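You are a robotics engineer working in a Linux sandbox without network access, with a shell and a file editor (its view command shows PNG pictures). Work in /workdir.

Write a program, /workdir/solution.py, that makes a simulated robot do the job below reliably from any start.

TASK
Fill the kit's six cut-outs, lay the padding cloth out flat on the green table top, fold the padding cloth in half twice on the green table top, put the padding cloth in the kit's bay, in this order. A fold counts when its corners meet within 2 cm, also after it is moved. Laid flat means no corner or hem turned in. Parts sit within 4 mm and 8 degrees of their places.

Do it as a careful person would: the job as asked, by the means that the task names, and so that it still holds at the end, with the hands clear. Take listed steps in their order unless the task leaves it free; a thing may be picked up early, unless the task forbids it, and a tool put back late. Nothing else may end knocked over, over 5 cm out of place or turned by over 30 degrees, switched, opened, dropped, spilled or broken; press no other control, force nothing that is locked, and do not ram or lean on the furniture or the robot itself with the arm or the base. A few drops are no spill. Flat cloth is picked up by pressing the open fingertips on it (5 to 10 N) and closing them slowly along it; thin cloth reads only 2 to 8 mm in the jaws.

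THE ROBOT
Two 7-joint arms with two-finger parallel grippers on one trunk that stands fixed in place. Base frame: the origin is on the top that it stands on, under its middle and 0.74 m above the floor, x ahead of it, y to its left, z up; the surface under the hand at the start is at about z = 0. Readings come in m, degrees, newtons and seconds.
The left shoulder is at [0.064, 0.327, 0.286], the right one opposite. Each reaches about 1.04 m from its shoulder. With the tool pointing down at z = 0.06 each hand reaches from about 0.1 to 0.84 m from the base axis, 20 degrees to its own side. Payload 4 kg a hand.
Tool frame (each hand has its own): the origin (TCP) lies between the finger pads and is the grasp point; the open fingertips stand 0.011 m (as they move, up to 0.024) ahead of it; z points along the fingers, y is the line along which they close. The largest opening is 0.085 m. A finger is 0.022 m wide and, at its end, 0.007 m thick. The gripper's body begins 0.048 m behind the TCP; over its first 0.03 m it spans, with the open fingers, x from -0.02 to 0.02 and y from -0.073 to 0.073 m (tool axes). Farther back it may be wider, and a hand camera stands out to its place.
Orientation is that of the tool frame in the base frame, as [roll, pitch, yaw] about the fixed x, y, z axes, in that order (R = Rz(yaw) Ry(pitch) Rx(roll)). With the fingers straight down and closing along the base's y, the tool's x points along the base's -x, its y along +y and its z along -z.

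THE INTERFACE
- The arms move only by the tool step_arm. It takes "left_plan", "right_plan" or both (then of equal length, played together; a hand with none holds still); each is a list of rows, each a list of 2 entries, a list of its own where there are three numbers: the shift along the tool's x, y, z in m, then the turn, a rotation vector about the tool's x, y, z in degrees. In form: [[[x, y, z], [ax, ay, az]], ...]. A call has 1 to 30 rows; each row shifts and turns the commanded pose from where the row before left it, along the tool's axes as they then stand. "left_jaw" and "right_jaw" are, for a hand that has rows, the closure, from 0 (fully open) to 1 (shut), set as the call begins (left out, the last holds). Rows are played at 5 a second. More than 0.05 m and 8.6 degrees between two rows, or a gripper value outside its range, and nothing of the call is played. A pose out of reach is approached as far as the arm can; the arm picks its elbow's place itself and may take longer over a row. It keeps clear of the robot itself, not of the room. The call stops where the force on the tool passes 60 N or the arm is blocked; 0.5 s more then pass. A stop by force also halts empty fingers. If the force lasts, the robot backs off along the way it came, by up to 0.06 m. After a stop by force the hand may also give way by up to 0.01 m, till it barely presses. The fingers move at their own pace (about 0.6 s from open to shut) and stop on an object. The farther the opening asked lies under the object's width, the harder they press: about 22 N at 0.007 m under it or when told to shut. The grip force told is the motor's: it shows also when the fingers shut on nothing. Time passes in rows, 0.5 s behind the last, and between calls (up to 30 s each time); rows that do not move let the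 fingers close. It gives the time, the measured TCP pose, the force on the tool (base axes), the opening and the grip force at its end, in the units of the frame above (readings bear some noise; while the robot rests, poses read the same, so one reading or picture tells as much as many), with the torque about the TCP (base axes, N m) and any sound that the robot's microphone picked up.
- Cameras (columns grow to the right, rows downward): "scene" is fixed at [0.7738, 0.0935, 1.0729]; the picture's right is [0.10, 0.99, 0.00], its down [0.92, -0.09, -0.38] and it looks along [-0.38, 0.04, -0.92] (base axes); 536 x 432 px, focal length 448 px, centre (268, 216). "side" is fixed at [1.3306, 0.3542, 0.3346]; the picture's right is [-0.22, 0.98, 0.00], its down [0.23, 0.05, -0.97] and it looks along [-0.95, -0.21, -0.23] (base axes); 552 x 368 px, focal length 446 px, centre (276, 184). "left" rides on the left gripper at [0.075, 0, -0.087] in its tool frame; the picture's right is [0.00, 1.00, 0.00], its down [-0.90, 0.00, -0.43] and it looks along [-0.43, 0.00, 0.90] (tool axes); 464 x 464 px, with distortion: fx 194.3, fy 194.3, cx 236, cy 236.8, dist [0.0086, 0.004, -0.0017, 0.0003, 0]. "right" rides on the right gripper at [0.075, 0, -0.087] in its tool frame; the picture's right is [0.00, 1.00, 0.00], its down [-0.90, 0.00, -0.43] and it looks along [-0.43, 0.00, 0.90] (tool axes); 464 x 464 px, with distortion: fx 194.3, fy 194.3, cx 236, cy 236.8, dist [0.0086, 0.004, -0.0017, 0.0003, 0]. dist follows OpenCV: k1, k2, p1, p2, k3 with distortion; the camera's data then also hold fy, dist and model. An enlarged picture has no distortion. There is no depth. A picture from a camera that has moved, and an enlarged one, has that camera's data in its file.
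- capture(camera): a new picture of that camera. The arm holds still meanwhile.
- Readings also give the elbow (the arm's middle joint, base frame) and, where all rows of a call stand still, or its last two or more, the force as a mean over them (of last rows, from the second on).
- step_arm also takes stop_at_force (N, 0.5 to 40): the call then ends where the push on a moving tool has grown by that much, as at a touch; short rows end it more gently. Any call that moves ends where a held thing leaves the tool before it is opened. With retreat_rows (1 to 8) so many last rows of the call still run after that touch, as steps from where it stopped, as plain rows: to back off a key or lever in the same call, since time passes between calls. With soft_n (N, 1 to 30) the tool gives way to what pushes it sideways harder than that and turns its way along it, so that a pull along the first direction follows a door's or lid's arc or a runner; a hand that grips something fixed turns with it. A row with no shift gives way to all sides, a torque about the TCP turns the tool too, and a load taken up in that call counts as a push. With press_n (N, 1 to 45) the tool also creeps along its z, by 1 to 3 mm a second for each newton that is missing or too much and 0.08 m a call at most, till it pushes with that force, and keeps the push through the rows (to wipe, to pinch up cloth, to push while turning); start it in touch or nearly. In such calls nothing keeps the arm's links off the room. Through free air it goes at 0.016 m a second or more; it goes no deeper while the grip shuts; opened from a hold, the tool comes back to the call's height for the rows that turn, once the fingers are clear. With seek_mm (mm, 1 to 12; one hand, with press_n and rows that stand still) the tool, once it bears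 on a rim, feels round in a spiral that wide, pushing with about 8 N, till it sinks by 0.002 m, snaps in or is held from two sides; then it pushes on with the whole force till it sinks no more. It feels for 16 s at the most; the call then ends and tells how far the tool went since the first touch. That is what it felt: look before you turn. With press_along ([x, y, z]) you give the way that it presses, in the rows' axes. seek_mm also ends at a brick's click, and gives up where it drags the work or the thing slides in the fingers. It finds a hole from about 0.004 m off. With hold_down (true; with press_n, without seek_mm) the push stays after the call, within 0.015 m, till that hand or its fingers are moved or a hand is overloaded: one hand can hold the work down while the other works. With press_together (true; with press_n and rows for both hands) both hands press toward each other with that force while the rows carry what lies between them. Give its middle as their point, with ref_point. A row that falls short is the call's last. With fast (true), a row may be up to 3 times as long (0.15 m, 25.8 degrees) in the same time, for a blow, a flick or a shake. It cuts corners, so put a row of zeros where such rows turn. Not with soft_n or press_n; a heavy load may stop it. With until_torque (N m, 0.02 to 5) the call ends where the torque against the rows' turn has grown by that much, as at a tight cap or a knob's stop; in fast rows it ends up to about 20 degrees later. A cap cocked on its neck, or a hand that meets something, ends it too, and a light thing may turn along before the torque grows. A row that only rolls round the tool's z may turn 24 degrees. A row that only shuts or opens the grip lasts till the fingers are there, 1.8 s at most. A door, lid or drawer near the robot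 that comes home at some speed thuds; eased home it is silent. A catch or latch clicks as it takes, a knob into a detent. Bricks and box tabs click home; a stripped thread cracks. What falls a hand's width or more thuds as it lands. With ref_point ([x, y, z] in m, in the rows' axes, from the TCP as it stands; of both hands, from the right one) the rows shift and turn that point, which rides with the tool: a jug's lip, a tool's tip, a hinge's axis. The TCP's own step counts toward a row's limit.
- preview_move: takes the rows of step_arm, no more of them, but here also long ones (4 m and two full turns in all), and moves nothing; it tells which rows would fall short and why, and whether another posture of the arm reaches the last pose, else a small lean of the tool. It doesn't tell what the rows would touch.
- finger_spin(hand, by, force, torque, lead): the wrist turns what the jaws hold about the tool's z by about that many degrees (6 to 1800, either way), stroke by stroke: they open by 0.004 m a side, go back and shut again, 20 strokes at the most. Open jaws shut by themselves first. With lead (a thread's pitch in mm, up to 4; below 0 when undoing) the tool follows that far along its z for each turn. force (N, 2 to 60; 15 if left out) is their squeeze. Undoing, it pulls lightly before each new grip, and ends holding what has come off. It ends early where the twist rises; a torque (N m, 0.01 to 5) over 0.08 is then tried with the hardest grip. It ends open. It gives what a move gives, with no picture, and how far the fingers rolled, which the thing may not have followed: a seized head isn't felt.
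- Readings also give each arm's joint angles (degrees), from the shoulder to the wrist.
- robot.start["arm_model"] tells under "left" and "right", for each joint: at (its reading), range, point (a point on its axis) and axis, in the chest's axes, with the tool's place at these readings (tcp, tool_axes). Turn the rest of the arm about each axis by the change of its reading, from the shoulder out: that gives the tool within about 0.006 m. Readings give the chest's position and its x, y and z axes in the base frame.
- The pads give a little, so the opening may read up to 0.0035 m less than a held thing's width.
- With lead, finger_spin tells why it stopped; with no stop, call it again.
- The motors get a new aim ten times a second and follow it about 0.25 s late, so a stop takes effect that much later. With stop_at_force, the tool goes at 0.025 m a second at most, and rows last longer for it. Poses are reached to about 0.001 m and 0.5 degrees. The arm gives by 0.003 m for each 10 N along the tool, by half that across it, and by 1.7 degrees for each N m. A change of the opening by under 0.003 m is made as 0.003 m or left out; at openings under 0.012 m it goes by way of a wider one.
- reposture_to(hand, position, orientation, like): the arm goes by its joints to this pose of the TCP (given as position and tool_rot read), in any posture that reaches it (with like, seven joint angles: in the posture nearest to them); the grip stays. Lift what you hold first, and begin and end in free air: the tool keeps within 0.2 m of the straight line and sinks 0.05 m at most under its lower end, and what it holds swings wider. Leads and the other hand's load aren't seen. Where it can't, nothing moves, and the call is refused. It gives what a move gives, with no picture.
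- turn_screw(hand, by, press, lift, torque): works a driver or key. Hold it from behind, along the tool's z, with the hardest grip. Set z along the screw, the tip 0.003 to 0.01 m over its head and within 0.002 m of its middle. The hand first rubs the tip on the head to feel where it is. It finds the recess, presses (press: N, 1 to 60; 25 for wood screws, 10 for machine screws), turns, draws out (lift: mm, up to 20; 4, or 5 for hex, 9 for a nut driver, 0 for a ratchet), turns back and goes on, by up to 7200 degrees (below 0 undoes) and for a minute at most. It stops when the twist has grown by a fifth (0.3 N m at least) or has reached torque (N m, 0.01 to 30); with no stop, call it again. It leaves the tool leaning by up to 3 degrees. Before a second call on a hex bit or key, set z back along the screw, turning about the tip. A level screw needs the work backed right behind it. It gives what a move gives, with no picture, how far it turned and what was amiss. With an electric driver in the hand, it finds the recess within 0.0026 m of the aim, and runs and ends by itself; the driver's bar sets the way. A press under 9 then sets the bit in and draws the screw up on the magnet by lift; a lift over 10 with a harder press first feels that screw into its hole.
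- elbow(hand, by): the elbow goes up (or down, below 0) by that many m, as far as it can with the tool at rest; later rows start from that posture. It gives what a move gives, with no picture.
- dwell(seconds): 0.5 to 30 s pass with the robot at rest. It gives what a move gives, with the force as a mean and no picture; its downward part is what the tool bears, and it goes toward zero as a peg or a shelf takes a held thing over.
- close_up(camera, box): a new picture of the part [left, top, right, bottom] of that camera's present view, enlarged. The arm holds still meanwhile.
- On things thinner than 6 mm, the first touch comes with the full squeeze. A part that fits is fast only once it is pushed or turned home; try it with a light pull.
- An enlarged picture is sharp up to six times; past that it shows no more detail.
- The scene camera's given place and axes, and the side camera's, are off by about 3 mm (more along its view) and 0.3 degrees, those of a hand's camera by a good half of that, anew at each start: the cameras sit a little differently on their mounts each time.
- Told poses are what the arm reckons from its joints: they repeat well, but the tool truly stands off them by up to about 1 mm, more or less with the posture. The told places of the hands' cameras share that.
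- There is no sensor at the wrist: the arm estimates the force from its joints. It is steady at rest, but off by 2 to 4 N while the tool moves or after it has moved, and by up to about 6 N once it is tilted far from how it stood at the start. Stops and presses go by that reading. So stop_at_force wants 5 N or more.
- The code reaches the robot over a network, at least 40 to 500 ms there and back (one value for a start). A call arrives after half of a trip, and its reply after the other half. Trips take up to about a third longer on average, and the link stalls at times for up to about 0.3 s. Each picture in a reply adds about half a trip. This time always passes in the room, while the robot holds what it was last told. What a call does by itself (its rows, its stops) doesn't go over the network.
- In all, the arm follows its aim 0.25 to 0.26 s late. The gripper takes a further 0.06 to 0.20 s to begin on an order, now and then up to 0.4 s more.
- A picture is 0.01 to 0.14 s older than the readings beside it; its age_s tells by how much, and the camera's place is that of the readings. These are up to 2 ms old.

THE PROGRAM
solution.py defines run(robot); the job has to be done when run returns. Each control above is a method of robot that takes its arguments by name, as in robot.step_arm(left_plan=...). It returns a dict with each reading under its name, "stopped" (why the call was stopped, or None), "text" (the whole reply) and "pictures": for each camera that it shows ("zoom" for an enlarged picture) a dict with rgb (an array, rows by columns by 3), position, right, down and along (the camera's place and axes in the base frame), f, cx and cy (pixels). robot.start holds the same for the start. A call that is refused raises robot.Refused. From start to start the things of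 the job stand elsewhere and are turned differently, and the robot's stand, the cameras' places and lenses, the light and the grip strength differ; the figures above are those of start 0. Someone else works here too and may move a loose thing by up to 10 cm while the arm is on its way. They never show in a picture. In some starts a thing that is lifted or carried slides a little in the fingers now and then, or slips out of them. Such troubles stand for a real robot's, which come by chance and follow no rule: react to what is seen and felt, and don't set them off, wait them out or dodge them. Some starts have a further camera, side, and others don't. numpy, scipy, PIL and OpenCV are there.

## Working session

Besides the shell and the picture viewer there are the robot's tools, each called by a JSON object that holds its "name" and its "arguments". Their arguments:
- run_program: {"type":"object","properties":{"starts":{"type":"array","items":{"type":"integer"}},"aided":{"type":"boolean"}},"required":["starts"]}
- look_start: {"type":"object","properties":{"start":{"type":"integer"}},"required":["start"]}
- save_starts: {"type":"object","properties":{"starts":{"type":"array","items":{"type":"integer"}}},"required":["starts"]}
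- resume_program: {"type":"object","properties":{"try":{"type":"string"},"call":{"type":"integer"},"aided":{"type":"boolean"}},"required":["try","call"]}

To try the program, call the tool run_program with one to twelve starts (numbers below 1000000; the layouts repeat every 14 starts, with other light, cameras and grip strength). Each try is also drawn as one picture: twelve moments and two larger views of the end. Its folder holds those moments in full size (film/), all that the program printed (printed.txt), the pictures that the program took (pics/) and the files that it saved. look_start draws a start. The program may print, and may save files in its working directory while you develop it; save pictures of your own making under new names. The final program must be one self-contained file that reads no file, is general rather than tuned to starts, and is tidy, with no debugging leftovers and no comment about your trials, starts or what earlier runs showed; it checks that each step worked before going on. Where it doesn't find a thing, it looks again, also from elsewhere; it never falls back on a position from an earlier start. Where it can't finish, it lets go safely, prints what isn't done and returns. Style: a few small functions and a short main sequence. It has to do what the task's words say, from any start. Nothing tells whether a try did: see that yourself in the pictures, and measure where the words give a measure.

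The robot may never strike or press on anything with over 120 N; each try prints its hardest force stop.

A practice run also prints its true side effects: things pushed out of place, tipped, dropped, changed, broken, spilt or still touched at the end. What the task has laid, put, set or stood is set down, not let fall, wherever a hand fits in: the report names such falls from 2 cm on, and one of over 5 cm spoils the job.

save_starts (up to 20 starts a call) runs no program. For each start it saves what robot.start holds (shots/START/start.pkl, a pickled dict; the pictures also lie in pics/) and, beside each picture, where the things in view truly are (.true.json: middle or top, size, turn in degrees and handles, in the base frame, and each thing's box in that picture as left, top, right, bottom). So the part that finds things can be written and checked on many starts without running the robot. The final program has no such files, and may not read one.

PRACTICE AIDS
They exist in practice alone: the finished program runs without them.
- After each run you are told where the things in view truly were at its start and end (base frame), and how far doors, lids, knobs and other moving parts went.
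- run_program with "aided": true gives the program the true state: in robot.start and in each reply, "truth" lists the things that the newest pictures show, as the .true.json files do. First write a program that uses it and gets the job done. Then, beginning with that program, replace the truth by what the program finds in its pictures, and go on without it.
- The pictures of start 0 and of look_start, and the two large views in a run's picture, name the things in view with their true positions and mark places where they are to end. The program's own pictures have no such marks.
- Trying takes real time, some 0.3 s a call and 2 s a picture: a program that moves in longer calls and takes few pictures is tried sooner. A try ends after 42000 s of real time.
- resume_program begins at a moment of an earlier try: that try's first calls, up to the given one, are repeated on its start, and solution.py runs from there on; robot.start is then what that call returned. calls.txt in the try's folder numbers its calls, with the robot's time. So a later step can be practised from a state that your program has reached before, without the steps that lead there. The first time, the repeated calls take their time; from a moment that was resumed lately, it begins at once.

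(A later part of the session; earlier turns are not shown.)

View /workdir/dev/m1.png

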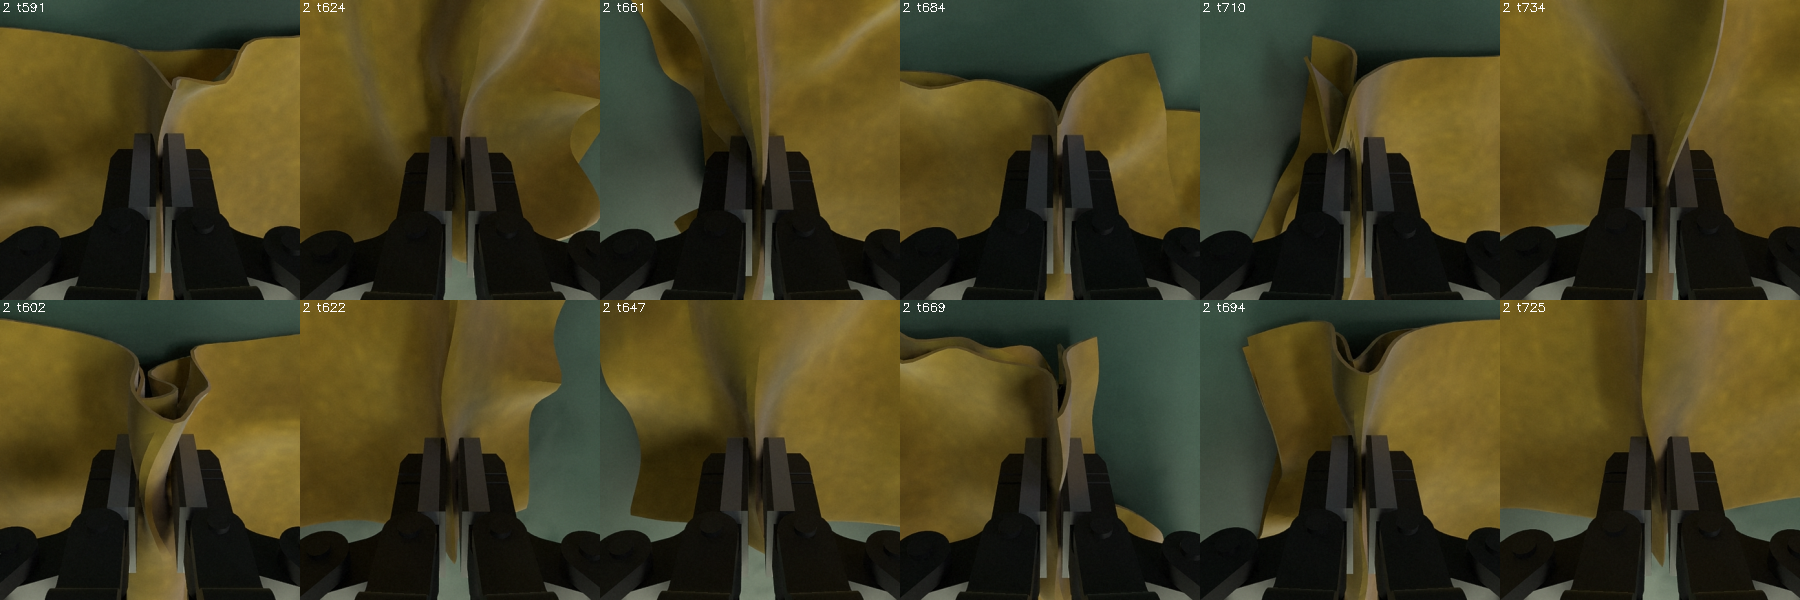

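```bash
cd /workdir && ls -la . src dev && wc -l src/*.py && cat dev/build.sh && cat dev/x7.py
```

```text
.:
total 92
drwxr-xr-x  9 agent agent  4096 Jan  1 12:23 .
drwxr-xr-x 22 root  root   4096 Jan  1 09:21 ..
drwxr-xr-x  2 agent agent  4096 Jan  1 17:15 __pycache__
drwxr-xr-x  3 agent agent  4096 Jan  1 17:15 dev
drwxr-xr-x  2 agent agent  4096 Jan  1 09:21 pics
drwxr-xr-x 95 agent agent  4096 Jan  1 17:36 runs
drwxr-xr-x 36 agent agent  4096 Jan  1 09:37 shots
-rw-r--r--  1 agent agent 55637 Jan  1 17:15 solution.py
drwxr-xr-x  2 agent agent  4096 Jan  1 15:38 src
drwxr-xr-x  3 agent agent  4096 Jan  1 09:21 start0

dev:
total 4120
drwxr-xr-x 3 agent agent    4096 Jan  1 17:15 .
drwxr-xr-x 9 agent agent    4096 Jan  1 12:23 ..
-rw-r--r-- 1 agent agent   53885 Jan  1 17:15 S.py
drwxr-xr-x 2 agent agent    4096 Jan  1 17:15 __pycache__
-rw-r--r-- 1 agent agent    1426 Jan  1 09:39 aided_parts.py
-rwxr-xr-x 1 agent agent     253 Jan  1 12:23 build.sh
-rw-r--r-- 1 agent agent    2823 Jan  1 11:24 cl.py
-rw-r--r-- 1 agent agent       1 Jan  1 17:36 counter
-rw-r--r-- 1 agent agent    4341 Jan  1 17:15 dev.py
-rwxr-xr-x 1 agent agent     116 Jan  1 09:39 last.sh
-rw-r--r-- 1 agent agent    7083 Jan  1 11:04 lib.py
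-rw-r--r-- 1 agent agent 1307878 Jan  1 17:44 m1.png
-rw-r--r-- 1 agent agent 2697354 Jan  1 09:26 m2.png
-rw-r--r-- 1 agent agent     570 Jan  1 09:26 mont.py
-rw-r--r-- 1 agent agent    1145 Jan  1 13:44 old_e_cloth.py
-rwxr-xr-x 1 agent agent     374 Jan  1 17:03 sm.sh
-rw-r--r-- 1 agent agent     480 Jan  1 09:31 t1.py
-rw-r--r-- 1 agent agent    1365 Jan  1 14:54 t10.py
-rw-r--r-- 1 agent agent     839 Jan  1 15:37 t11.py
-rw-r--r-- 1 agent agent     757 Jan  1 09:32 t2.py
-rw-r--r-- 1 agent agent    1335 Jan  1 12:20 t3.py
-rw-r--r-- 1 agent agent     372 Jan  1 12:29 t4.py
-rw-r--r-- 1 agent agent    1132 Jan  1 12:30 t5.py
-rw-r--r-- 1 agent agent    1850 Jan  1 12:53 t6.py
-rw-r--r-- 1 agent agent     834 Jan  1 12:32 t7.py
-rw-r--r-- 1 agent agent    1338 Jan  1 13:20 t8.py
-rw-r--r-- 1 agent agent    1084 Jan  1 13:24 t9.py
-rw-r--r-- 1 agent agent    2173 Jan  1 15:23 vw.py
-rw-r--r-- 1 agent agent    3003 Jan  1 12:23 x1.py
-rw-r--r-- 1 agent agent     423 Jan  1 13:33 x2.py
-rw-r--r-- 1 agent agent    1066 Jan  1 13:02 x3.py
-rw-r--r-- 1 agent agent    1430 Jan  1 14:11 x4.py
-rw-r--r-- 1 agent agent     913 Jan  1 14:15 x5.py
-rw-r--r-- 1 agent agent    1948 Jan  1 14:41 x6.py
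-rw-r--r-- 1 agent agent    1429 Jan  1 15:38 x7.py
-rw-r--r-- 1 agent agent    1846 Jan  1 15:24 x8.py
-rw-r--r-- 1 agent agent    1752 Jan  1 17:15 x9.py
-rwxr-xr-x 1 agent agent     257 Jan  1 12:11 zm.sh

src:
total 80
drwxr-xr-x 2 agent agent 4096 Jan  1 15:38 .
drwxr-xr-x 9 agent agent 4096 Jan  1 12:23 ..
-rw-r--r-- 1 agent agent 8880 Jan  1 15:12 a_core.py
-rw-r--r-- 1 agent agent 8666 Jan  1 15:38 b_eyes.py
-rw-r--r-- 1 agent agent 7473 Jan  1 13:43 c_kit.py
-rw-r--r-- 1 agent agent 9236 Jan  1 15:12 d_fill.py
-rw-r--r-- 1 agent agent 5610 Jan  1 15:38 e_shape.py
-rw-r--r-- 1 agent agent 3934 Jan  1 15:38 f_hands.py
-rw-r--r-- 1 agent agent 8285 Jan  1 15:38 g_spread.py
-rw-r--r-- 1 agent agent 1743 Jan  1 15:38 h_fold.py
  208 src/a_core.py
  164 src/b_eyes.py
  158 src/c_kit.py
  179 src/d_fill.py
  122 src/e_shape.py
   82 src/f_hands.py
  161 src/g_spread.py
   38 src/h_fold.py
 1112 total
#!/bin/bash
# build.sh MAIN : library parts + a main file, with dev hooks
cd /workdir; { echo "import sys; sys.path.insert(0,'/workdir/dev'); import dev"; cat src/[a-y]_*.py; } > dev/S.py
cat dev/S.py $1 > solution.py; python3 -m py_compile solution.py

def parts(rig,tray):
    calibrate(rig,tray)
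    for kind in KINDS:
        for rows in (ROWS,ROWS[::-1]):
            dev.log('FILL',kind.name,rows[0])
            try: tray=fill(rig,tray,kind,rows)
            except Failed as e: dev.log('FAILED',e); rig.grip(SIDE,0.06); rig.park('left'); rig.park('right')
    return tray
def run(robot):
    rig=Rig(robot); dev.RESUMED[0]=robot.start['time']>1; rig.park('right'); rig.park('left')
    try:
        tray=find_tray(rig); dev.YAW[0]=wrap(tray.yaw,10,90)
        if not dev.RESUMED[0]: tray=parts(rig,tray)
        rig.park('left'); dev.log('CLOTH calls',dev.N,'real',dev.time.time()-dev.T0)
        work=work_place(rig,tray); dev.log('work',work)
        F=spread(rig,work); dev.log('FLAT calls',dev.N)
        def meas(tag,near,r):
            o=survey(rig,near,r); F=frame(o); dev.cl(tag); dev.result(tag); R=cv2.minAreaRect(np.float32(o)*1000)
            dev.log('frame',np.round(sides(F)*1000),'rect',np.round(R[1]),'missing',[round(1000*length(o-q).min()) for q in F],'calls',dev.N); return F
        fold(rig,SIDE,F,work.yaw); F=meas('fold1',work.xy+0.02*unit(work.yaw),0.24)
        fold(rig,['left'],F,work.yaw+90); F=meas('fold2',F.mean(0)+0.02*unit(work.yaw+90),0.2)
        pack(rig,tray,F,work.yaw+90); F=meas('bay',tray.xy+turned(BAY.mean(0),tray.yaw),0.2); rig.park('left')
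    except Failed as e: dev.log('FAILED',e)
    dev.log('real',dev.time.time()-dev.T0)
```

```bash
cd /workdir && cat src/a_core.py src/b_eyes.py
```

```text
"""Fill the kit's cut-outs, spread the padding cloth, fold it twice and put it in the bay."""
import itertools
from collections import namedtuple

import cv2
import numpy as np
from scipy.optimize import least_squares
from scipy.spatial.transform import Rotation

SIDE = {"left": 1, "right": -1}
FULL_GAP = 0.085
OTHER = {"left": "right", "right": "left"}
STILL = [[0, 0, 0], [0, 0, 0]]

# A hand's pose: TCP place, yaw (the camera is on the side yaw + 180, the jaws close along
# yaw + 90) and tilt (the way the wrist leans, in degrees; None leans only as reach needs).
Pose = namedtuple("Pose", "xy z yaw tilt", defaults=(None, None))


class Failed(Exception):
    """A step of the job could not be done."""


# ---------------------------------------------------------------- geometry

def unit(degrees):
    return np.array([np.cos(np.radians(degrees)), np.sin(np.radians(degrees))])


def heading(vector):
    return np.degrees(np.arctan2(vector[1], vector[0]))


def length(vectors):
    return np.linalg.norm(vectors, axis=-1)


def cross(a, b):
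    return a[..., 0] * b[..., 1] - a[..., 1] * b[..., 0]


def wrap(angle, centre=0, period=360):
    return (angle - centre + period / 2) % period - period / 2 + centre


def turned(points, degrees):
    return np.asarray(points, float) @ np.array([unit(degrees), unit(degrees + 90)])


def raised(points, z):
    points = np.asarray(points, float)
    return np.concatenate([points, np.full(points.shape[:-1] + (1,), z)], -1)


def tool_rotation(yaw, tilt=(0, 0)):
    upright = Rotation.from_euler("xyz", [180, 0, 180 + yaw], degrees=True)
    return Rotation.from_rotvec([-tilt[1], tilt[0], 0], degrees=True) * upright


def shoulder(hand):
    return np.array([0.064, 0.327 * SIDE[hand]])


def reach(hand, xy):
    return length(xy - shoulder(hand))


def easy_yaw(hand, xy):
    """The yaw at which the wrist joint is in the middle of its range."""
    return heading(xy - shoulder(hand)) + 180


def fitting_yaw(hand, xy, yaw, period=360):
    return wrap(yaw, easy_yaw(hand, xy), period)


def strain(hand, xy, yaw):
    """A cost that grows as a yaw nears the end of the wrist's range."""
    turn = abs(yaw - easy_yaw(hand, xy))
    return turn / 100 + max(turn - 125, 0) / 5 + max(turn - 155, 0) * 3


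def needed_tilt(hand, xy, z):
    """The smallest lean of the tool with which the arm gets to a point."""
    upper, fore, tool = 0.421, 0.315, 0.31
    for lean in sorted(range(-50, 51), key=abs):
        out = reach(hand, xy) - tool * np.sin(np.radians(lean))
        up = z + tool * np.cos(np.radians(lean)) - 0.286
        span = np.hypot(out, up)
        if 0.262 < span < 0.715:
            opening = np.arccos((upper ** 2 + span ** 2 - fore ** 2) / (2 * upper * span))
            lift = np.degrees(np.arctan2(out, up) - opening)
            bend = np.degrees(np.arccos((span ** 2 - upper ** 2 - fore ** 2) / (2 * upper * fore)))
            if lift > 8 and 180 - lift - bend - lean < 110:
                break
    return lean * unit(easy_yaw(hand, xy))


def tip_ahead(gap):
    """How far the fingertips stand ahead of the TCP at an opening."""
    return np.interp(gap, [0, 0.02, 0.043, 0.055, 0.07, 0.085],
                     [0.0235, 0.0233, 0.022, 0.02, 0.0165, 0.0105])


# ---------------------------------------------------------------- arms

class Arms:
    """Moves the hands through poses and keeps the latest readings."""

    def __init__(self, robot):
        self.robot = robot
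        self.reading = robot.start

    def call(self, control, **arguments):
        reply = getattr(self.robot, control)(**arguments)
        if "left_position" in reply:
            self.reading = reply
        dev.called(self, control, reply)  #dev
        return reply

    def gap(self, hand):
        return self.reading[hand + "_finger_gap"]

    def force(self, hand):
        return np.array(self.reading[hand + "_wrist_force"])

    def pose(self, hand):
        """The measured pose, its yaw counted as the wrist joint is wound."""
        x, y, z = self.reading[hand + "_position"]
        rotation = Rotation.from_euler("xyz", self.reading[hand + "_tool_rot"], degrees=True)
        spin = (rotation * tool_rotation(0).inv()).as_quat()
        wound = easy_yaw(hand, (x, y)) - SIDE[hand] * self.reading[hand + "_joint angles"][6]
        yaw = wrap(np.degrees(2 * np.arctan2(spin[2], spin[3])), wound)
        lean = (rotation * tool_rotation(yaw).inv()).as_rotvec(degrees=True)
        return Pose(np.array([x, y]), z, yaw, np.array([lean[1], -lean[0]]))

    def rows(self, paths, step, turn):
        """Rows that take the hands through their lists of poses together."""
        now = {hand: np.hstack(self.pose(hand)) for hand in paths}
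        plans = {hand + "_plan": [] for hand in paths}
        for poses in zip(*paths.values()):
            goals = {hand: np.hstack([xy, z, now[hand][3] if yaw is None else yaw,
                                      needed_tilt(hand, xy, z) if tilt is None else tilt])
                     for hand, (xy, z, yaw, tilt) in zip(paths, poses)}
            changes = np.array([goals[hand] - now[hand] for hand in paths])
            count = 1 + int(max(length(changes[:, :3]).max() / step, length(changes[:, 3:]).max() / turn))
            for hand, change in zip(paths, changes):
                rotations = [tool_rotation(state[3], state[4:])
                             for state in np.linspace(now[hand], goals[hand], count + 1)]
                plans[hand + "_plan"] += [[a.inv().apply(change[:3] / count).tolist(),
                                           (a.inv() * b).as_rotvec(degrees=True).tolist()]
                                          for a, b in zip(rotations, rotations[1:])]
            now = goals
        return plans

    def move(self, paths, step=0.045, turn=8, settle=0, gap=None, **options):
        """Takes each hand through its list of poses; tells whether all arrived."""
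        plans = {name: plan + [STILL] * settle for name, plan in self.rows(paths, step, turn).items()}
        if gap is not None:
            options.update({hand + "_jaw": 1 - gap / FULL_GAP for hand in paths})
        for first in range(0, max(map(len, plans.values())), 30):
            part = {name: plan[first:first + 30] for name, plan in plans.items()}
            if self.call("step_arm", **part, **options)["stopped"]:
                return False
        dev.short(self, paths)  #dev
        return all(length(np.hstack(self.pose(hand))[:3] - np.hstack(path[-1][:2])) < 0.014
                   for hand, path in paths.items())

    def go(self, hand, *path, **options):
        return self.move({hand: path}, **options)

    def can(self, paths):
        """Whether the hands would get through their poses."""
        reply = self.call("preview_move", **self.rows(paths, 0.3, 60))
        dev.log("preview", reply["text"][:150])  #dev
        return not any("fall short" in key for key in reply)

    def grip(self, hands, gap, rows=3, **options):
        """Sets the jaws while the hands stand still."""
        for hand in hands:
            options.update({hand + "_plan": [STILL] * rows, hand + "_jaw": 1 - gap / FULL_GAP})
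        return self.call("step_arm", **options)

    def rise(self, hands, z, **options):
        poses = {hand: self.pose(hand) for hand in hands}
        return self.move({hand: [Pose(pose.xy, max(pose.z, z))] for hand, pose in poses.items()}, **options)

    def travel(self, hand, goal, *rest, **options):
        """Goes to a pose on an arc round the shoulder, which a straight line may pass too near."""
        here = self.pose(hand)
        ends = [(easy_yaw(hand, xy), reach(hand, xy), z, here.yaw if yaw is None else yaw)
                for xy, z, yaw, _ in (here, goal)]
        arc = np.linspace(*ends, 2 + int(abs(ends[1][0] - ends[0][0]) / 25))[1:-1]
        path = [Pose(shoulder(hand) - max(out, 0.29) * unit(angle), z, yaw) for angle, out, z, yaw in arc]
        return self.go(hand, *path, goal, *rest, **options)

    def park(self, hand, swing=20):
        """Takes a hand up and aside, and unwinds its arm if that is in an awkward posture."""
        spot, pose = shoulder(hand) + 0.52 * unit(SIDE[hand] * swing), self.pose(hand)
        outside = shoulder(hand) - max(reach(hand, pose.xy), 0.34) * unit(easy_yaw(hand, pose.xy))
        if length(pose.xy - spot) > 0.01:
            self.go(hand, Pose(pose.xy, max(pose.z, 0.13)), Pose(outside, max(pose.z, 0.3)))
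            self.travel(hand, Pose(spot, 0.36, 180))
        joints = self.reading[hand + "_joint angles"]
        if joints[1] < 3 or abs(joints[2]) > 50 or length(self.pose(hand).xy - spot) > 0.02:
            dev.log("reposture", hand, joints)  #dev
            self.call("reposture_to", hand=hand, position=[*spot.tolist(), 0.36],
                      orientation=[180, 0, 0], like=[-swing, 30, 0, 90, 0, 70, swing])


# ---------------------------------------------------------------- pictures

class Picture:
    """A camera picture with its place in the room; colours are relative to the table's green."""

    def __init__(self, data, green=1.0):
        self.rgb = (np.asarray(data["rgb"], np.float32) + 2) / np.float32(green)
        self.position = np.array(data["position"])
        self.axes = np.array([data["right"], data["down"], data["along"]]).T
        self.focal = np.array([data["f"], data.get("fy") or data["f"]])
        self.centre = np.array([data["cx"], data["cy"]])
        self.dist = data.get("dist")

    def pixels(self, points):
        seen = (np.asarray(points, float) - self.position) @ self.axes
        flat = seen[..., :2] / np.maximum(seen[..., 2:], 1e-3)
        if self.dist is not None:
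            k1, k2, p1, p2, k3 = self.dist
            x, y = np.clip(flat[..., 0], -3, 3), np.clip(flat[..., 1], -3, 3)
            r = x * x + y * y
            scale = 1 + r * (k1 + r * (k2 + r * k3))
            flat = np.stack([x * scale + 2 * p1 * x * y + p2 * (r + 2 * x * x),
                             y * scale + 2 * p2 * x * y + p1 * (r + 2 * y * y)], -1)
        return self.centre + self.focal * flat

    def colours(self, points, blur=0.8):
        """The log colours at a grid of points; NaN where the picture does not show them."""
        uv = np.clip(self.pixels(points), -9, 9999).astype(np.float32)
        image = np.log(cv2.GaussianBlur(self.rgb, (0, 0), blur))
        return cv2.remap(image, uv[..., 0], uv[..., 1], cv2.INTER_LINEAR, borderValue=[np.nan] * 3)


class Plan:
    """A picture redrawn as seen from above, on a level plane; rows run along y, columns along x."""

    def __init__(self, picture, centre, half, cell, z=0.0):
        self.cell, self.z = cell, z
        steps = np.arange(-round(half / cell), round(half / cell) + 1) * cell
        self.xy = np.asarray(centre) + np.dstack(np.meshgrid(steps, steps))
        red, green, blue = np.moveaxis(picture.colours(raised(self.xy, z)), -1, 0)
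        self.seen = np.isfinite(green)
        self.light, self.red, self.blue = green, red - green, blue - green

    def mask(self, colour):
        red, blue = self.red, self.blue
        return {"green": (abs(red) < 0.16) & (abs(blue) < 0.2),
                "orange": (red > 0.78) & (blue < -0.3),
                "red": (red > 0.7) & (blue > -0.3),
                "yellow": (red > 0.25) & (red < 0.78) & (blue < -0.22),
                "grey": (red > 0.1) & (red < 0.5) & (abs(blue - 0.15) < 0.2) & (self.light > -0.5),
                "blue": (blue > 0.35) & (red < 0.25)}[colour]

    def disc(self, radius):
        size = 2 * round(radius / self.cell) + 1
        return cv2.getStructuringElement(cv2.MORPH_ELLIPSE, (size, size))

    def grown(self, mask, by):
        return cv2.dilate(mask.astype(np.uint8), self.disc(by)) > 0

    def blobs(self, mask, bridge):
        """The mask's connected patches, largest first, with gaps up to bridge closed."""
        closed = cv2.morphologyEx(mask.astype(np.uint8), cv2.MORPH_CLOSE, self.disc(bridge / 2))
        _, labels, stats, _ = cv2.connectedComponentsWithStats(closed)
        return [labels == 1 + i for i in np.argsort(-stats[1:, 4])[:40]]

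    def matches(self, feature, shapes, yaws, margin=0.002):
        """Yields the score, place and yaw of each match of some (polygon, value) pairs, best first."""
        radius = max(length(shape).max() for shape, _ in shapes)
        size = int(np.ceil((radius + margin) / self.cell))
        feature = np.nan_to_num(feature.astype(np.float32))
        feature += np.float32(0.01) * (np.indices(feature.shape).sum(0) % 2)
        best, best_yaw = -1, 0
        for yaw in yaws:
            drawing = np.zeros((2 * size + 1,) * 2, np.float32)
            for shape, value in shapes:
                corners = np.round((turned(shape, yaw) / self.cell + size) * 16).astype(np.int32)
                cv2.fillPoly(drawing, [corners], value, shift=4)
            scores = cv2.matchTemplate(feature, cv2.GaussianBlur(drawing, (0, 0), 1), cv2.TM_CCOEFF_NORMED)
            best, best_yaw = np.maximum(best, scores), np.where(scores > best, yaw, best_yaw)
        places = self.xy[size:-size, size:-size]
        while True:
            cell = np.unravel_index(best.argmax(), best.shape)
            yield best[cell], places[cell], best_yaw[cell]
            best[length(places - places[cell]) < 1.5 * radius] = -1

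    def within(self, polygon):
        corners = np.round((polygon - self.xy[0, 0]) / self.cell).astype(np.int32)
        return cv2.fillPoly(np.zeros(self.seen.shape, np.uint8), [corners], 1) > 0


class Rig(Arms):
    """The arms together with the cameras on their hands."""

    def __init__(self, robot):
        super().__init__(robot)
        self.green = {}
        self.bias = {hand: np.zeros(2) for hand in SIDE}

    def picture(self, hand, point=None, radius=None):
        """A hand camera's whole view, or an enlargement of what lies round a point."""
        pose = self.pose(hand)
        rotation = tool_rotation(pose.yaw, pose.tilt)
        if point is None:
            data = self.call("capture", camera=hand)["pictures"][hand]
        else:
            x, y, z = rotation.inv().apply(point - raised(pose.xy, pose.z)) - (0.075, 0, -0.087)
            scale = 194.3 / max(0.903 * z - 0.43 * x, 0.05)
            middle = np.clip((236, 236.8) + scale * np.array([y, -0.903 * x - 0.43 * z]), 20, 444)
            frame = np.clip([*middle - scale * radius, *middle + scale * radius], 0, 464)
            data = self.call("close_up", camera=hand, box=frame.tolist())["pictures"]["zoom"]
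        picture = Picture(data, self.green.get(hand, 1.0))
        picture.position -= raised(turned(self.bias[hand], pose.yaw), 0)
        return picture

    def look(self, hand, point, yaw, radius, above=0.072, aside=0.0, step=0.045):
        """Brings a hand's camera over a point and takes an enlarged picture of it."""
        there = Pose(point[:2] + (0.055 - aside) * unit(yaw), point[2] + above, yaw)
        if length(np.hstack(self.pose(hand))[:4] - np.hstack(there[:3])) > 0.002:
            self.travel(hand, there, step=step, settle=1)
        self.balance(hand)
        return self.picture(hand, point, radius)

    def balance(self, hand):
        """Learns how a camera sees the table's green; tells whether that is known."""
        if hand not in self.green:
            rgb = cv2.GaussianBlur(self.picture(hand).rgb, (0, 0), 1.5).reshape(-1, 3)
            green = (rgb[:, 0] < 0.9 * rgb[:, 1]) & (rgb[:, 2] < rgb[:, 1]) & (rgb[:, 1] > 25)
            if green.mean() > 0.03:
                self.green[hand] = np.median(rgb[green], 0)
        return hand in self.green


def edge_samples(polygon, spacing=0.002):
    """Points along a counter-clockwise polygon's sides, and the outward normals there."""
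    points, normals = [], []
    for start, end in zip(polygon, np.roll(polygon, -1, 0)):
        count = max(round(length(end - start) / spacing) - 1, 1)
        points += list(np.linspace(start, end, count + 2)[1:-1])
        normals += [unit(heading(end - start) - 90)] * count
    return np.array(points), np.array(normals)


def fit_edges(picture, edges, xy, yaw, top, foot, faint):
    """Shifts and turns an upright shape onto its outline; also tells the share of it that fits."""
    for span in (0.004, 0.0022, 0.0022):
        arms, normals = turned(edges[0], yaw), turned(edges[1], yaw)
        facing = np.sum((picture.position[:2] - xy - arms) * normals, 1) > 0
        offsets = np.arange(span, -span, -0.0001)
        grid = np.concatenate([(xy + arms)[:, None] + offsets[:, None] * normals[:, None],
                               np.where(facing, foot, top)[:, None, None] + 0 * offsets[:, None]], 2)
        colours = np.nan_to_num(picture.colours(grid, blur=1.3))
        change = length(colours[:, 6:] - colours[:, :-6])
        peaks = (change[:, 1:-1] >= change[:, :-2]) & (change[:, 1:-1] > change[:, 2:])
        peaks &= change[:, 1:-1] > np.maximum(faint * change.max(1, keepdims=True), 0.09)
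        found, out = peaks.any(1), offsets[4 + peaks.argmax(1)]
        moves = np.c_[normals, cross(arms, normals) / 0.03, np.ones(len(out))]
        model = np.vstack([moves[found], np.diag([0.01, 0.01, 0.3, 1])])
        wanted = np.r_[out[found], 0, 0, 0, 0] * 1000
        shift = least_squares(lambda p: model @ p - wanted, np.zeros(4),
                              loss="cauchy", f_scale=span * 120).x / 1000
        xy, yaw = xy + shift[:2], yaw + np.degrees(shift[2] / 0.03)
    return xy, yaw, np.mean(found & (abs(moves @ shift - out) < 0.0007))
```

```bash
cd /workdir && cat src/e_shape.py src/f_hands.py
```

```text
# ---------------------------------------------------------------- seeing the cloth

CLOTH, SPACING = 0.305, 0.002
Corner = namedtuple("Corner", "tip behind ahead angle index")


def trace(picture, centre, half):
    """The largest patch of cloth in a picture, as evenly spaced points counter-clockwise round it."""
    plan = Plan(picture, centre, half, 0.001 if half < 0.35 else 0.002, 0.002)
    cloth = cv2.morphologyEx(plan.mask("yellow").astype(np.uint8), cv2.MORPH_OPEN, plan.disc(0.002))
    for blob in plan.blobs(cloth, 0.006)[:5]:
        border = plan.grown(blob, 0.012) & ~blob
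        if blob.sum() * plan.cell ** 2 < 0.003 or (plan.mask("green") | plan.mask("blue"))[border].mean() < 0.25:
            continue
        column, row = max(cv2.findContours(blob.astype(np.uint8), 0, 1)[0], key=len)[::-1, 0].T
        ring = plan.xy[row, column]
        ring = np.mean([np.roll(ring, shift, 0) for shift in (-1, 0, 1)], 0)
        run = np.r_[0, np.cumsum(length(np.diff(ring, axis=0)))]
        return np.array([np.interp(np.arange(0, run[-1], SPACING), run, each) for each in ring.T]).T
    return None


def area(outline):
    return cross(outline, np.roll(outline, -1, 0)).sum() / 2


def middle(outline):
    return np.array(cv2.minEnclosingCircle(outline.astype(np.float32) * 1000)[0]) / 1000


def fit_line(points):
    """A point on the line through some points, and its direction from the first to the last."""
    dx, dy, x, y = cv2.fitLine(np.float32(points) * 1000, cv2.DIST_HUBER, 0, 0.01, 0.001).ravel()
    way = np.array([dx, dy], float)
    return np.array([x, y], float) / 1000, way * np.sign(way @ (points[-1] - points[0]))


def meet(first, second):
    return first[0] + first[1] * cross(second[0] - first[0], second[1]) / cross(first[1], second[1])


def corners(outline):
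    """The outline's pointed places, each with the directions of the edges that leave it."""
    behind, ahead = np.roll(outline, 12, 0) - outline, np.roll(outline, -12, 0) - outline
    angles = (heading(behind.T) - heading(ahead.T)) % 360
    found = []
    for index in np.flatnonzero(angles < 135):
        if angles[index] == np.roll(angles, 8 - index)[:17].min():
            lines = [fit_line(outline[(index + way * np.arange(4, 21)) % len(outline)]) for way in (-1, 1)]
            angle = (heading(lines[0][1]) - heading(lines[1][1])) % 360
            if 20 < angle < 140:
                tip = meet(*lines) if length(meet(*lines) - outline[index]) < 0.008 else outline[index]
                found.append(Corner(tip, lines[0][1], lines[1][1], angle, index))
    return found


def inward(corner):
    return unit(heading(corner.behind + corner.ahead))


def frame(outline):
    """The four corners, counter-clockwise, where the outline's four main sides would meet."""
    points = cv2.boxPoints(cv2.minAreaRect(np.float32(outline) * 1000)).astype(float) / 1000
    for _ in range(2):
        marks = np.sort([length(outline - point).argmin() for point in points])
        sides = np.split(np.roll(outline, -marks[0], 0), marks[1:] - marks[0])
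        if min(map(len, sides)) < 10:
            break
        lines = [fit_line(side) for side in sides]
        points = np.array([meet(lines[i - 1], lines[i]) for i in range(4)])
    return points


def sides(points):
    return length(np.roll(points, -1, 0) - points)


def view_cloth(rig, hand, near, radius=0.27, turn=0):
    """The cloth's outline as a hand's camera sees it from above a place."""
    yaw = easy_yaw(hand, near) + turn
    picture = rig.look(hand, raised(near, 0), yaw, radius, above=1.45 * radius, aside=0.1 * radius)
    outline = trace(picture, near, radius + 0.02)
    dev.keep("cloth", c=near, half=radius + 0.02, outline=outline, green=rig.green.get(hand), hand=hand, bias=rig.bias[hand])  #dev
    return outline


def survey(rig, near, radius=0.27):
    """Clears the view and gives the cloth's outline, looking for it elsewhere if need be."""
    rig.park("right")
    rig.park("left")
    rig.grip(SIDE, 0)
    elsewhere = (trace(picture, (0.35, 0.1), 0.6) for picture in views(rig))
    for _ in range(8):
        over = shoulder("left") - np.clip(reach("left", near), 0.25, 0.62) * unit(easy_yaw("left", near))
        over[0] = max(over[0], 0.2)
        outline = view_cloth(rig, "left", over, radius)
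        if outline is None:
            outline = next((each for each in elsewhere if each is not None), None)
            if outline is None:
                break
        elif length(outline - over).max() < radius - 0.025 or radius > 0.25 and length(middle(outline) - near) < 0.01:
            return outline
        near, radius = middle(outline), 0.27
    raise Failed("the cloth was not found")


def work_place(rig, tray):
    """Where on the table the open cloth has most room, and the way along which it is laid there."""
    way = wrap(tray.yaw, 10, 90)
    wanted, free = 0.345 * unit(way / 5), False
    for turn in (-45, 45):
        picture = rig.look("left", raised(wanted, 0), easy_yaw("left", wanted) + turn, 0.6, above=0.38)
        plan = Plan(picture, wanted, 0.4, 0.004)
        free |= plan.mask("green") | plan.mask("yellow")
    taken = ~plan.blobs(free, 0.03)[0]
    square = plan.within(wanted + turned(box(-CLOTH, CLOTH, -CLOTH, CLOTH) / 2, way))
    room = cv2.distanceTransform(1 - cv2.dilate(np.uint8(taken), np.uint8(square)), cv2.DIST_L2, 5) * plan.cell
    merit = np.minimum(room, 0.045) - 0.4 * length(plan.xy - wanted)
    dev.save("room.png", np.dstack([taken * 255, room * 3000, square * 100])[::-1])  #dev
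    return Place(plan.xy.reshape(-1, 2)[merit.argmax()], way)


# ---------------------------------------------------------------- handling the cloth

PINCH, TOUCH_Z, HOVER_Z = 0.042, 0.027, 0.11


def stance(rig, grips, turn=0, goal=None):
    """Poses for some (place, closing direction) pairs, easy on the wrists there and after a turn."""
    options = []
    for flips in itertools.product((90, -90), repeat=len(grips)):
        poses = {hand: Pose(xy, TOUCH_Z, fitting_yaw(hand, xy, closing + flip))
                 for (hand, (xy, closing)), flip in zip(grips.items(), flips)}
        cost = sum(strain(hand, xy, yaw) + strain(hand, xy if goal is None else goal, yaw + turn)
                   for hand, (xy, _, yaw, _) in poses.items())
        bodies = [np.array([xy, xy - 0.08 * unit(yaw)]) for xy, _, yaw, _ in poses.values()]
        if len(bodies) == 2:
            cost += 300 * max(0.115 - length(bodies[0][:, None] - bodies[1]).min(), 0)
        options.append((cost, poses))
    return min(options, key=lambda option: option[0])[1]


def come_down(rig, poses, gap):
    """Brings the fingertips just over the table; tells whether all hands got there."""
    for hand, pose in poses.items():
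        rig.rise([hand], HOVER_Z)
        rig.travel(hand, pose._replace(z=max(rig.pose(hand).z, HOVER_Z)), pose._replace(z=HOVER_Z), gap=gap)
    return (rig.move({hand: [pose._replace(z=pose.z + 0.04)] for hand, pose in poses.items()})
            and rig.move({hand: [pose] for hand, pose in poses.items()}, step=0.015))


def holding(rig, hands):
    return all(rig.gap(hand) > 0.001 for hand in hands)


def pinch(rig, poses, width=PINCH, force=9):
    """Presses the open fingertips on cloth and closes them; tells whether all hands have some."""
    if not come_down(rig, poses, width):
        return False
    rig.grip(poses, width, rows=5, press_n=force)
    rig.grip(poses, 0.005, rows=2, press_n=force)
    rig.move({hand: [rig.pose(hand)._replace(z=rig.pose(hand).z + 0.0022)] for hand in poses})
    rig.grip(poses, 0, rows=1)
    dev.log("  pinched", [(h, rig.gap(h), rig.reading[h + "_grasp_force"], rig.pose(h).xy, rig.pose(h).yaw) for h in poses])  #dev
    dev.cl("pinched")  #dev
    return holding(rig, poses)


def let_go(rig, hands):
    """Lowers whatever cloth the hands hold to the table, opens them and lifts them clear."""
    low = {hand: [Pose(rig.pose(hand).xy, 0.05)] for hand in hands
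           if holding(rig, [hand]) and rig.pose(hand).z > 0.06 and rig.gap(hand) < 0.015}
    if low:
        rig.move(low, step=0.03)
    rig.grip(hands, 0.03)
    rig.rise(hands, HOVER_Z, step=0.02)


def lay(rig, hands, turn, end, depth, span=None, clear=0.0):
    """Lifts the held cloth till it hangs, turns it, and draws it down onto the table up to a place."""
    held = {hand: rig.pose(hand) for hand in hands}
    centre = np.mean([pose.xy for pose in held.values()], 0)
    travel, top, low = depth + 0.04, depth + 0.05, 0.03 + clear / 10
    start = end.xy - travel * unit(end.yaw)

    def through(stops, **options):
        paths = {}
        for hand, pose in held.items():
            arm = pose.xy - centre
            widen = span / 2 / length(arm) - 1 if span else 0
            paths[hand] = [Pose(xy + turned(arm, turn * share) * (1 + widen * min(3 * share, 1)), z,
                                pose.yaw + turn * share) for xy, z, share in stops]
        return rig.move(paths, **options) and holding(rig, hands)

    lift = [(centre + (start - centre) * share, (top + clear) * height, share)
            for share, height in ((0.02, 0.3), (0.2, 0.6), (0.4, 0.9), (0.6, 1), (0.8, 1), (1, 1))]
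    draw = [(start + (end.xy - start) * share, low + (top - low) * height, 1)
            for share, height in ((0, 1), (0.14, 0.83), (0.42, 0.58), (0.68, 0.28), (0.87, 0.03), (1, 0))]
    if not through(lift, step=0.025, settle=5):
        return False
    dev.cl("hang"); dev.peek(rig, "side")  #dev
    return through(draw, step=0.012 + depth / 25)
```

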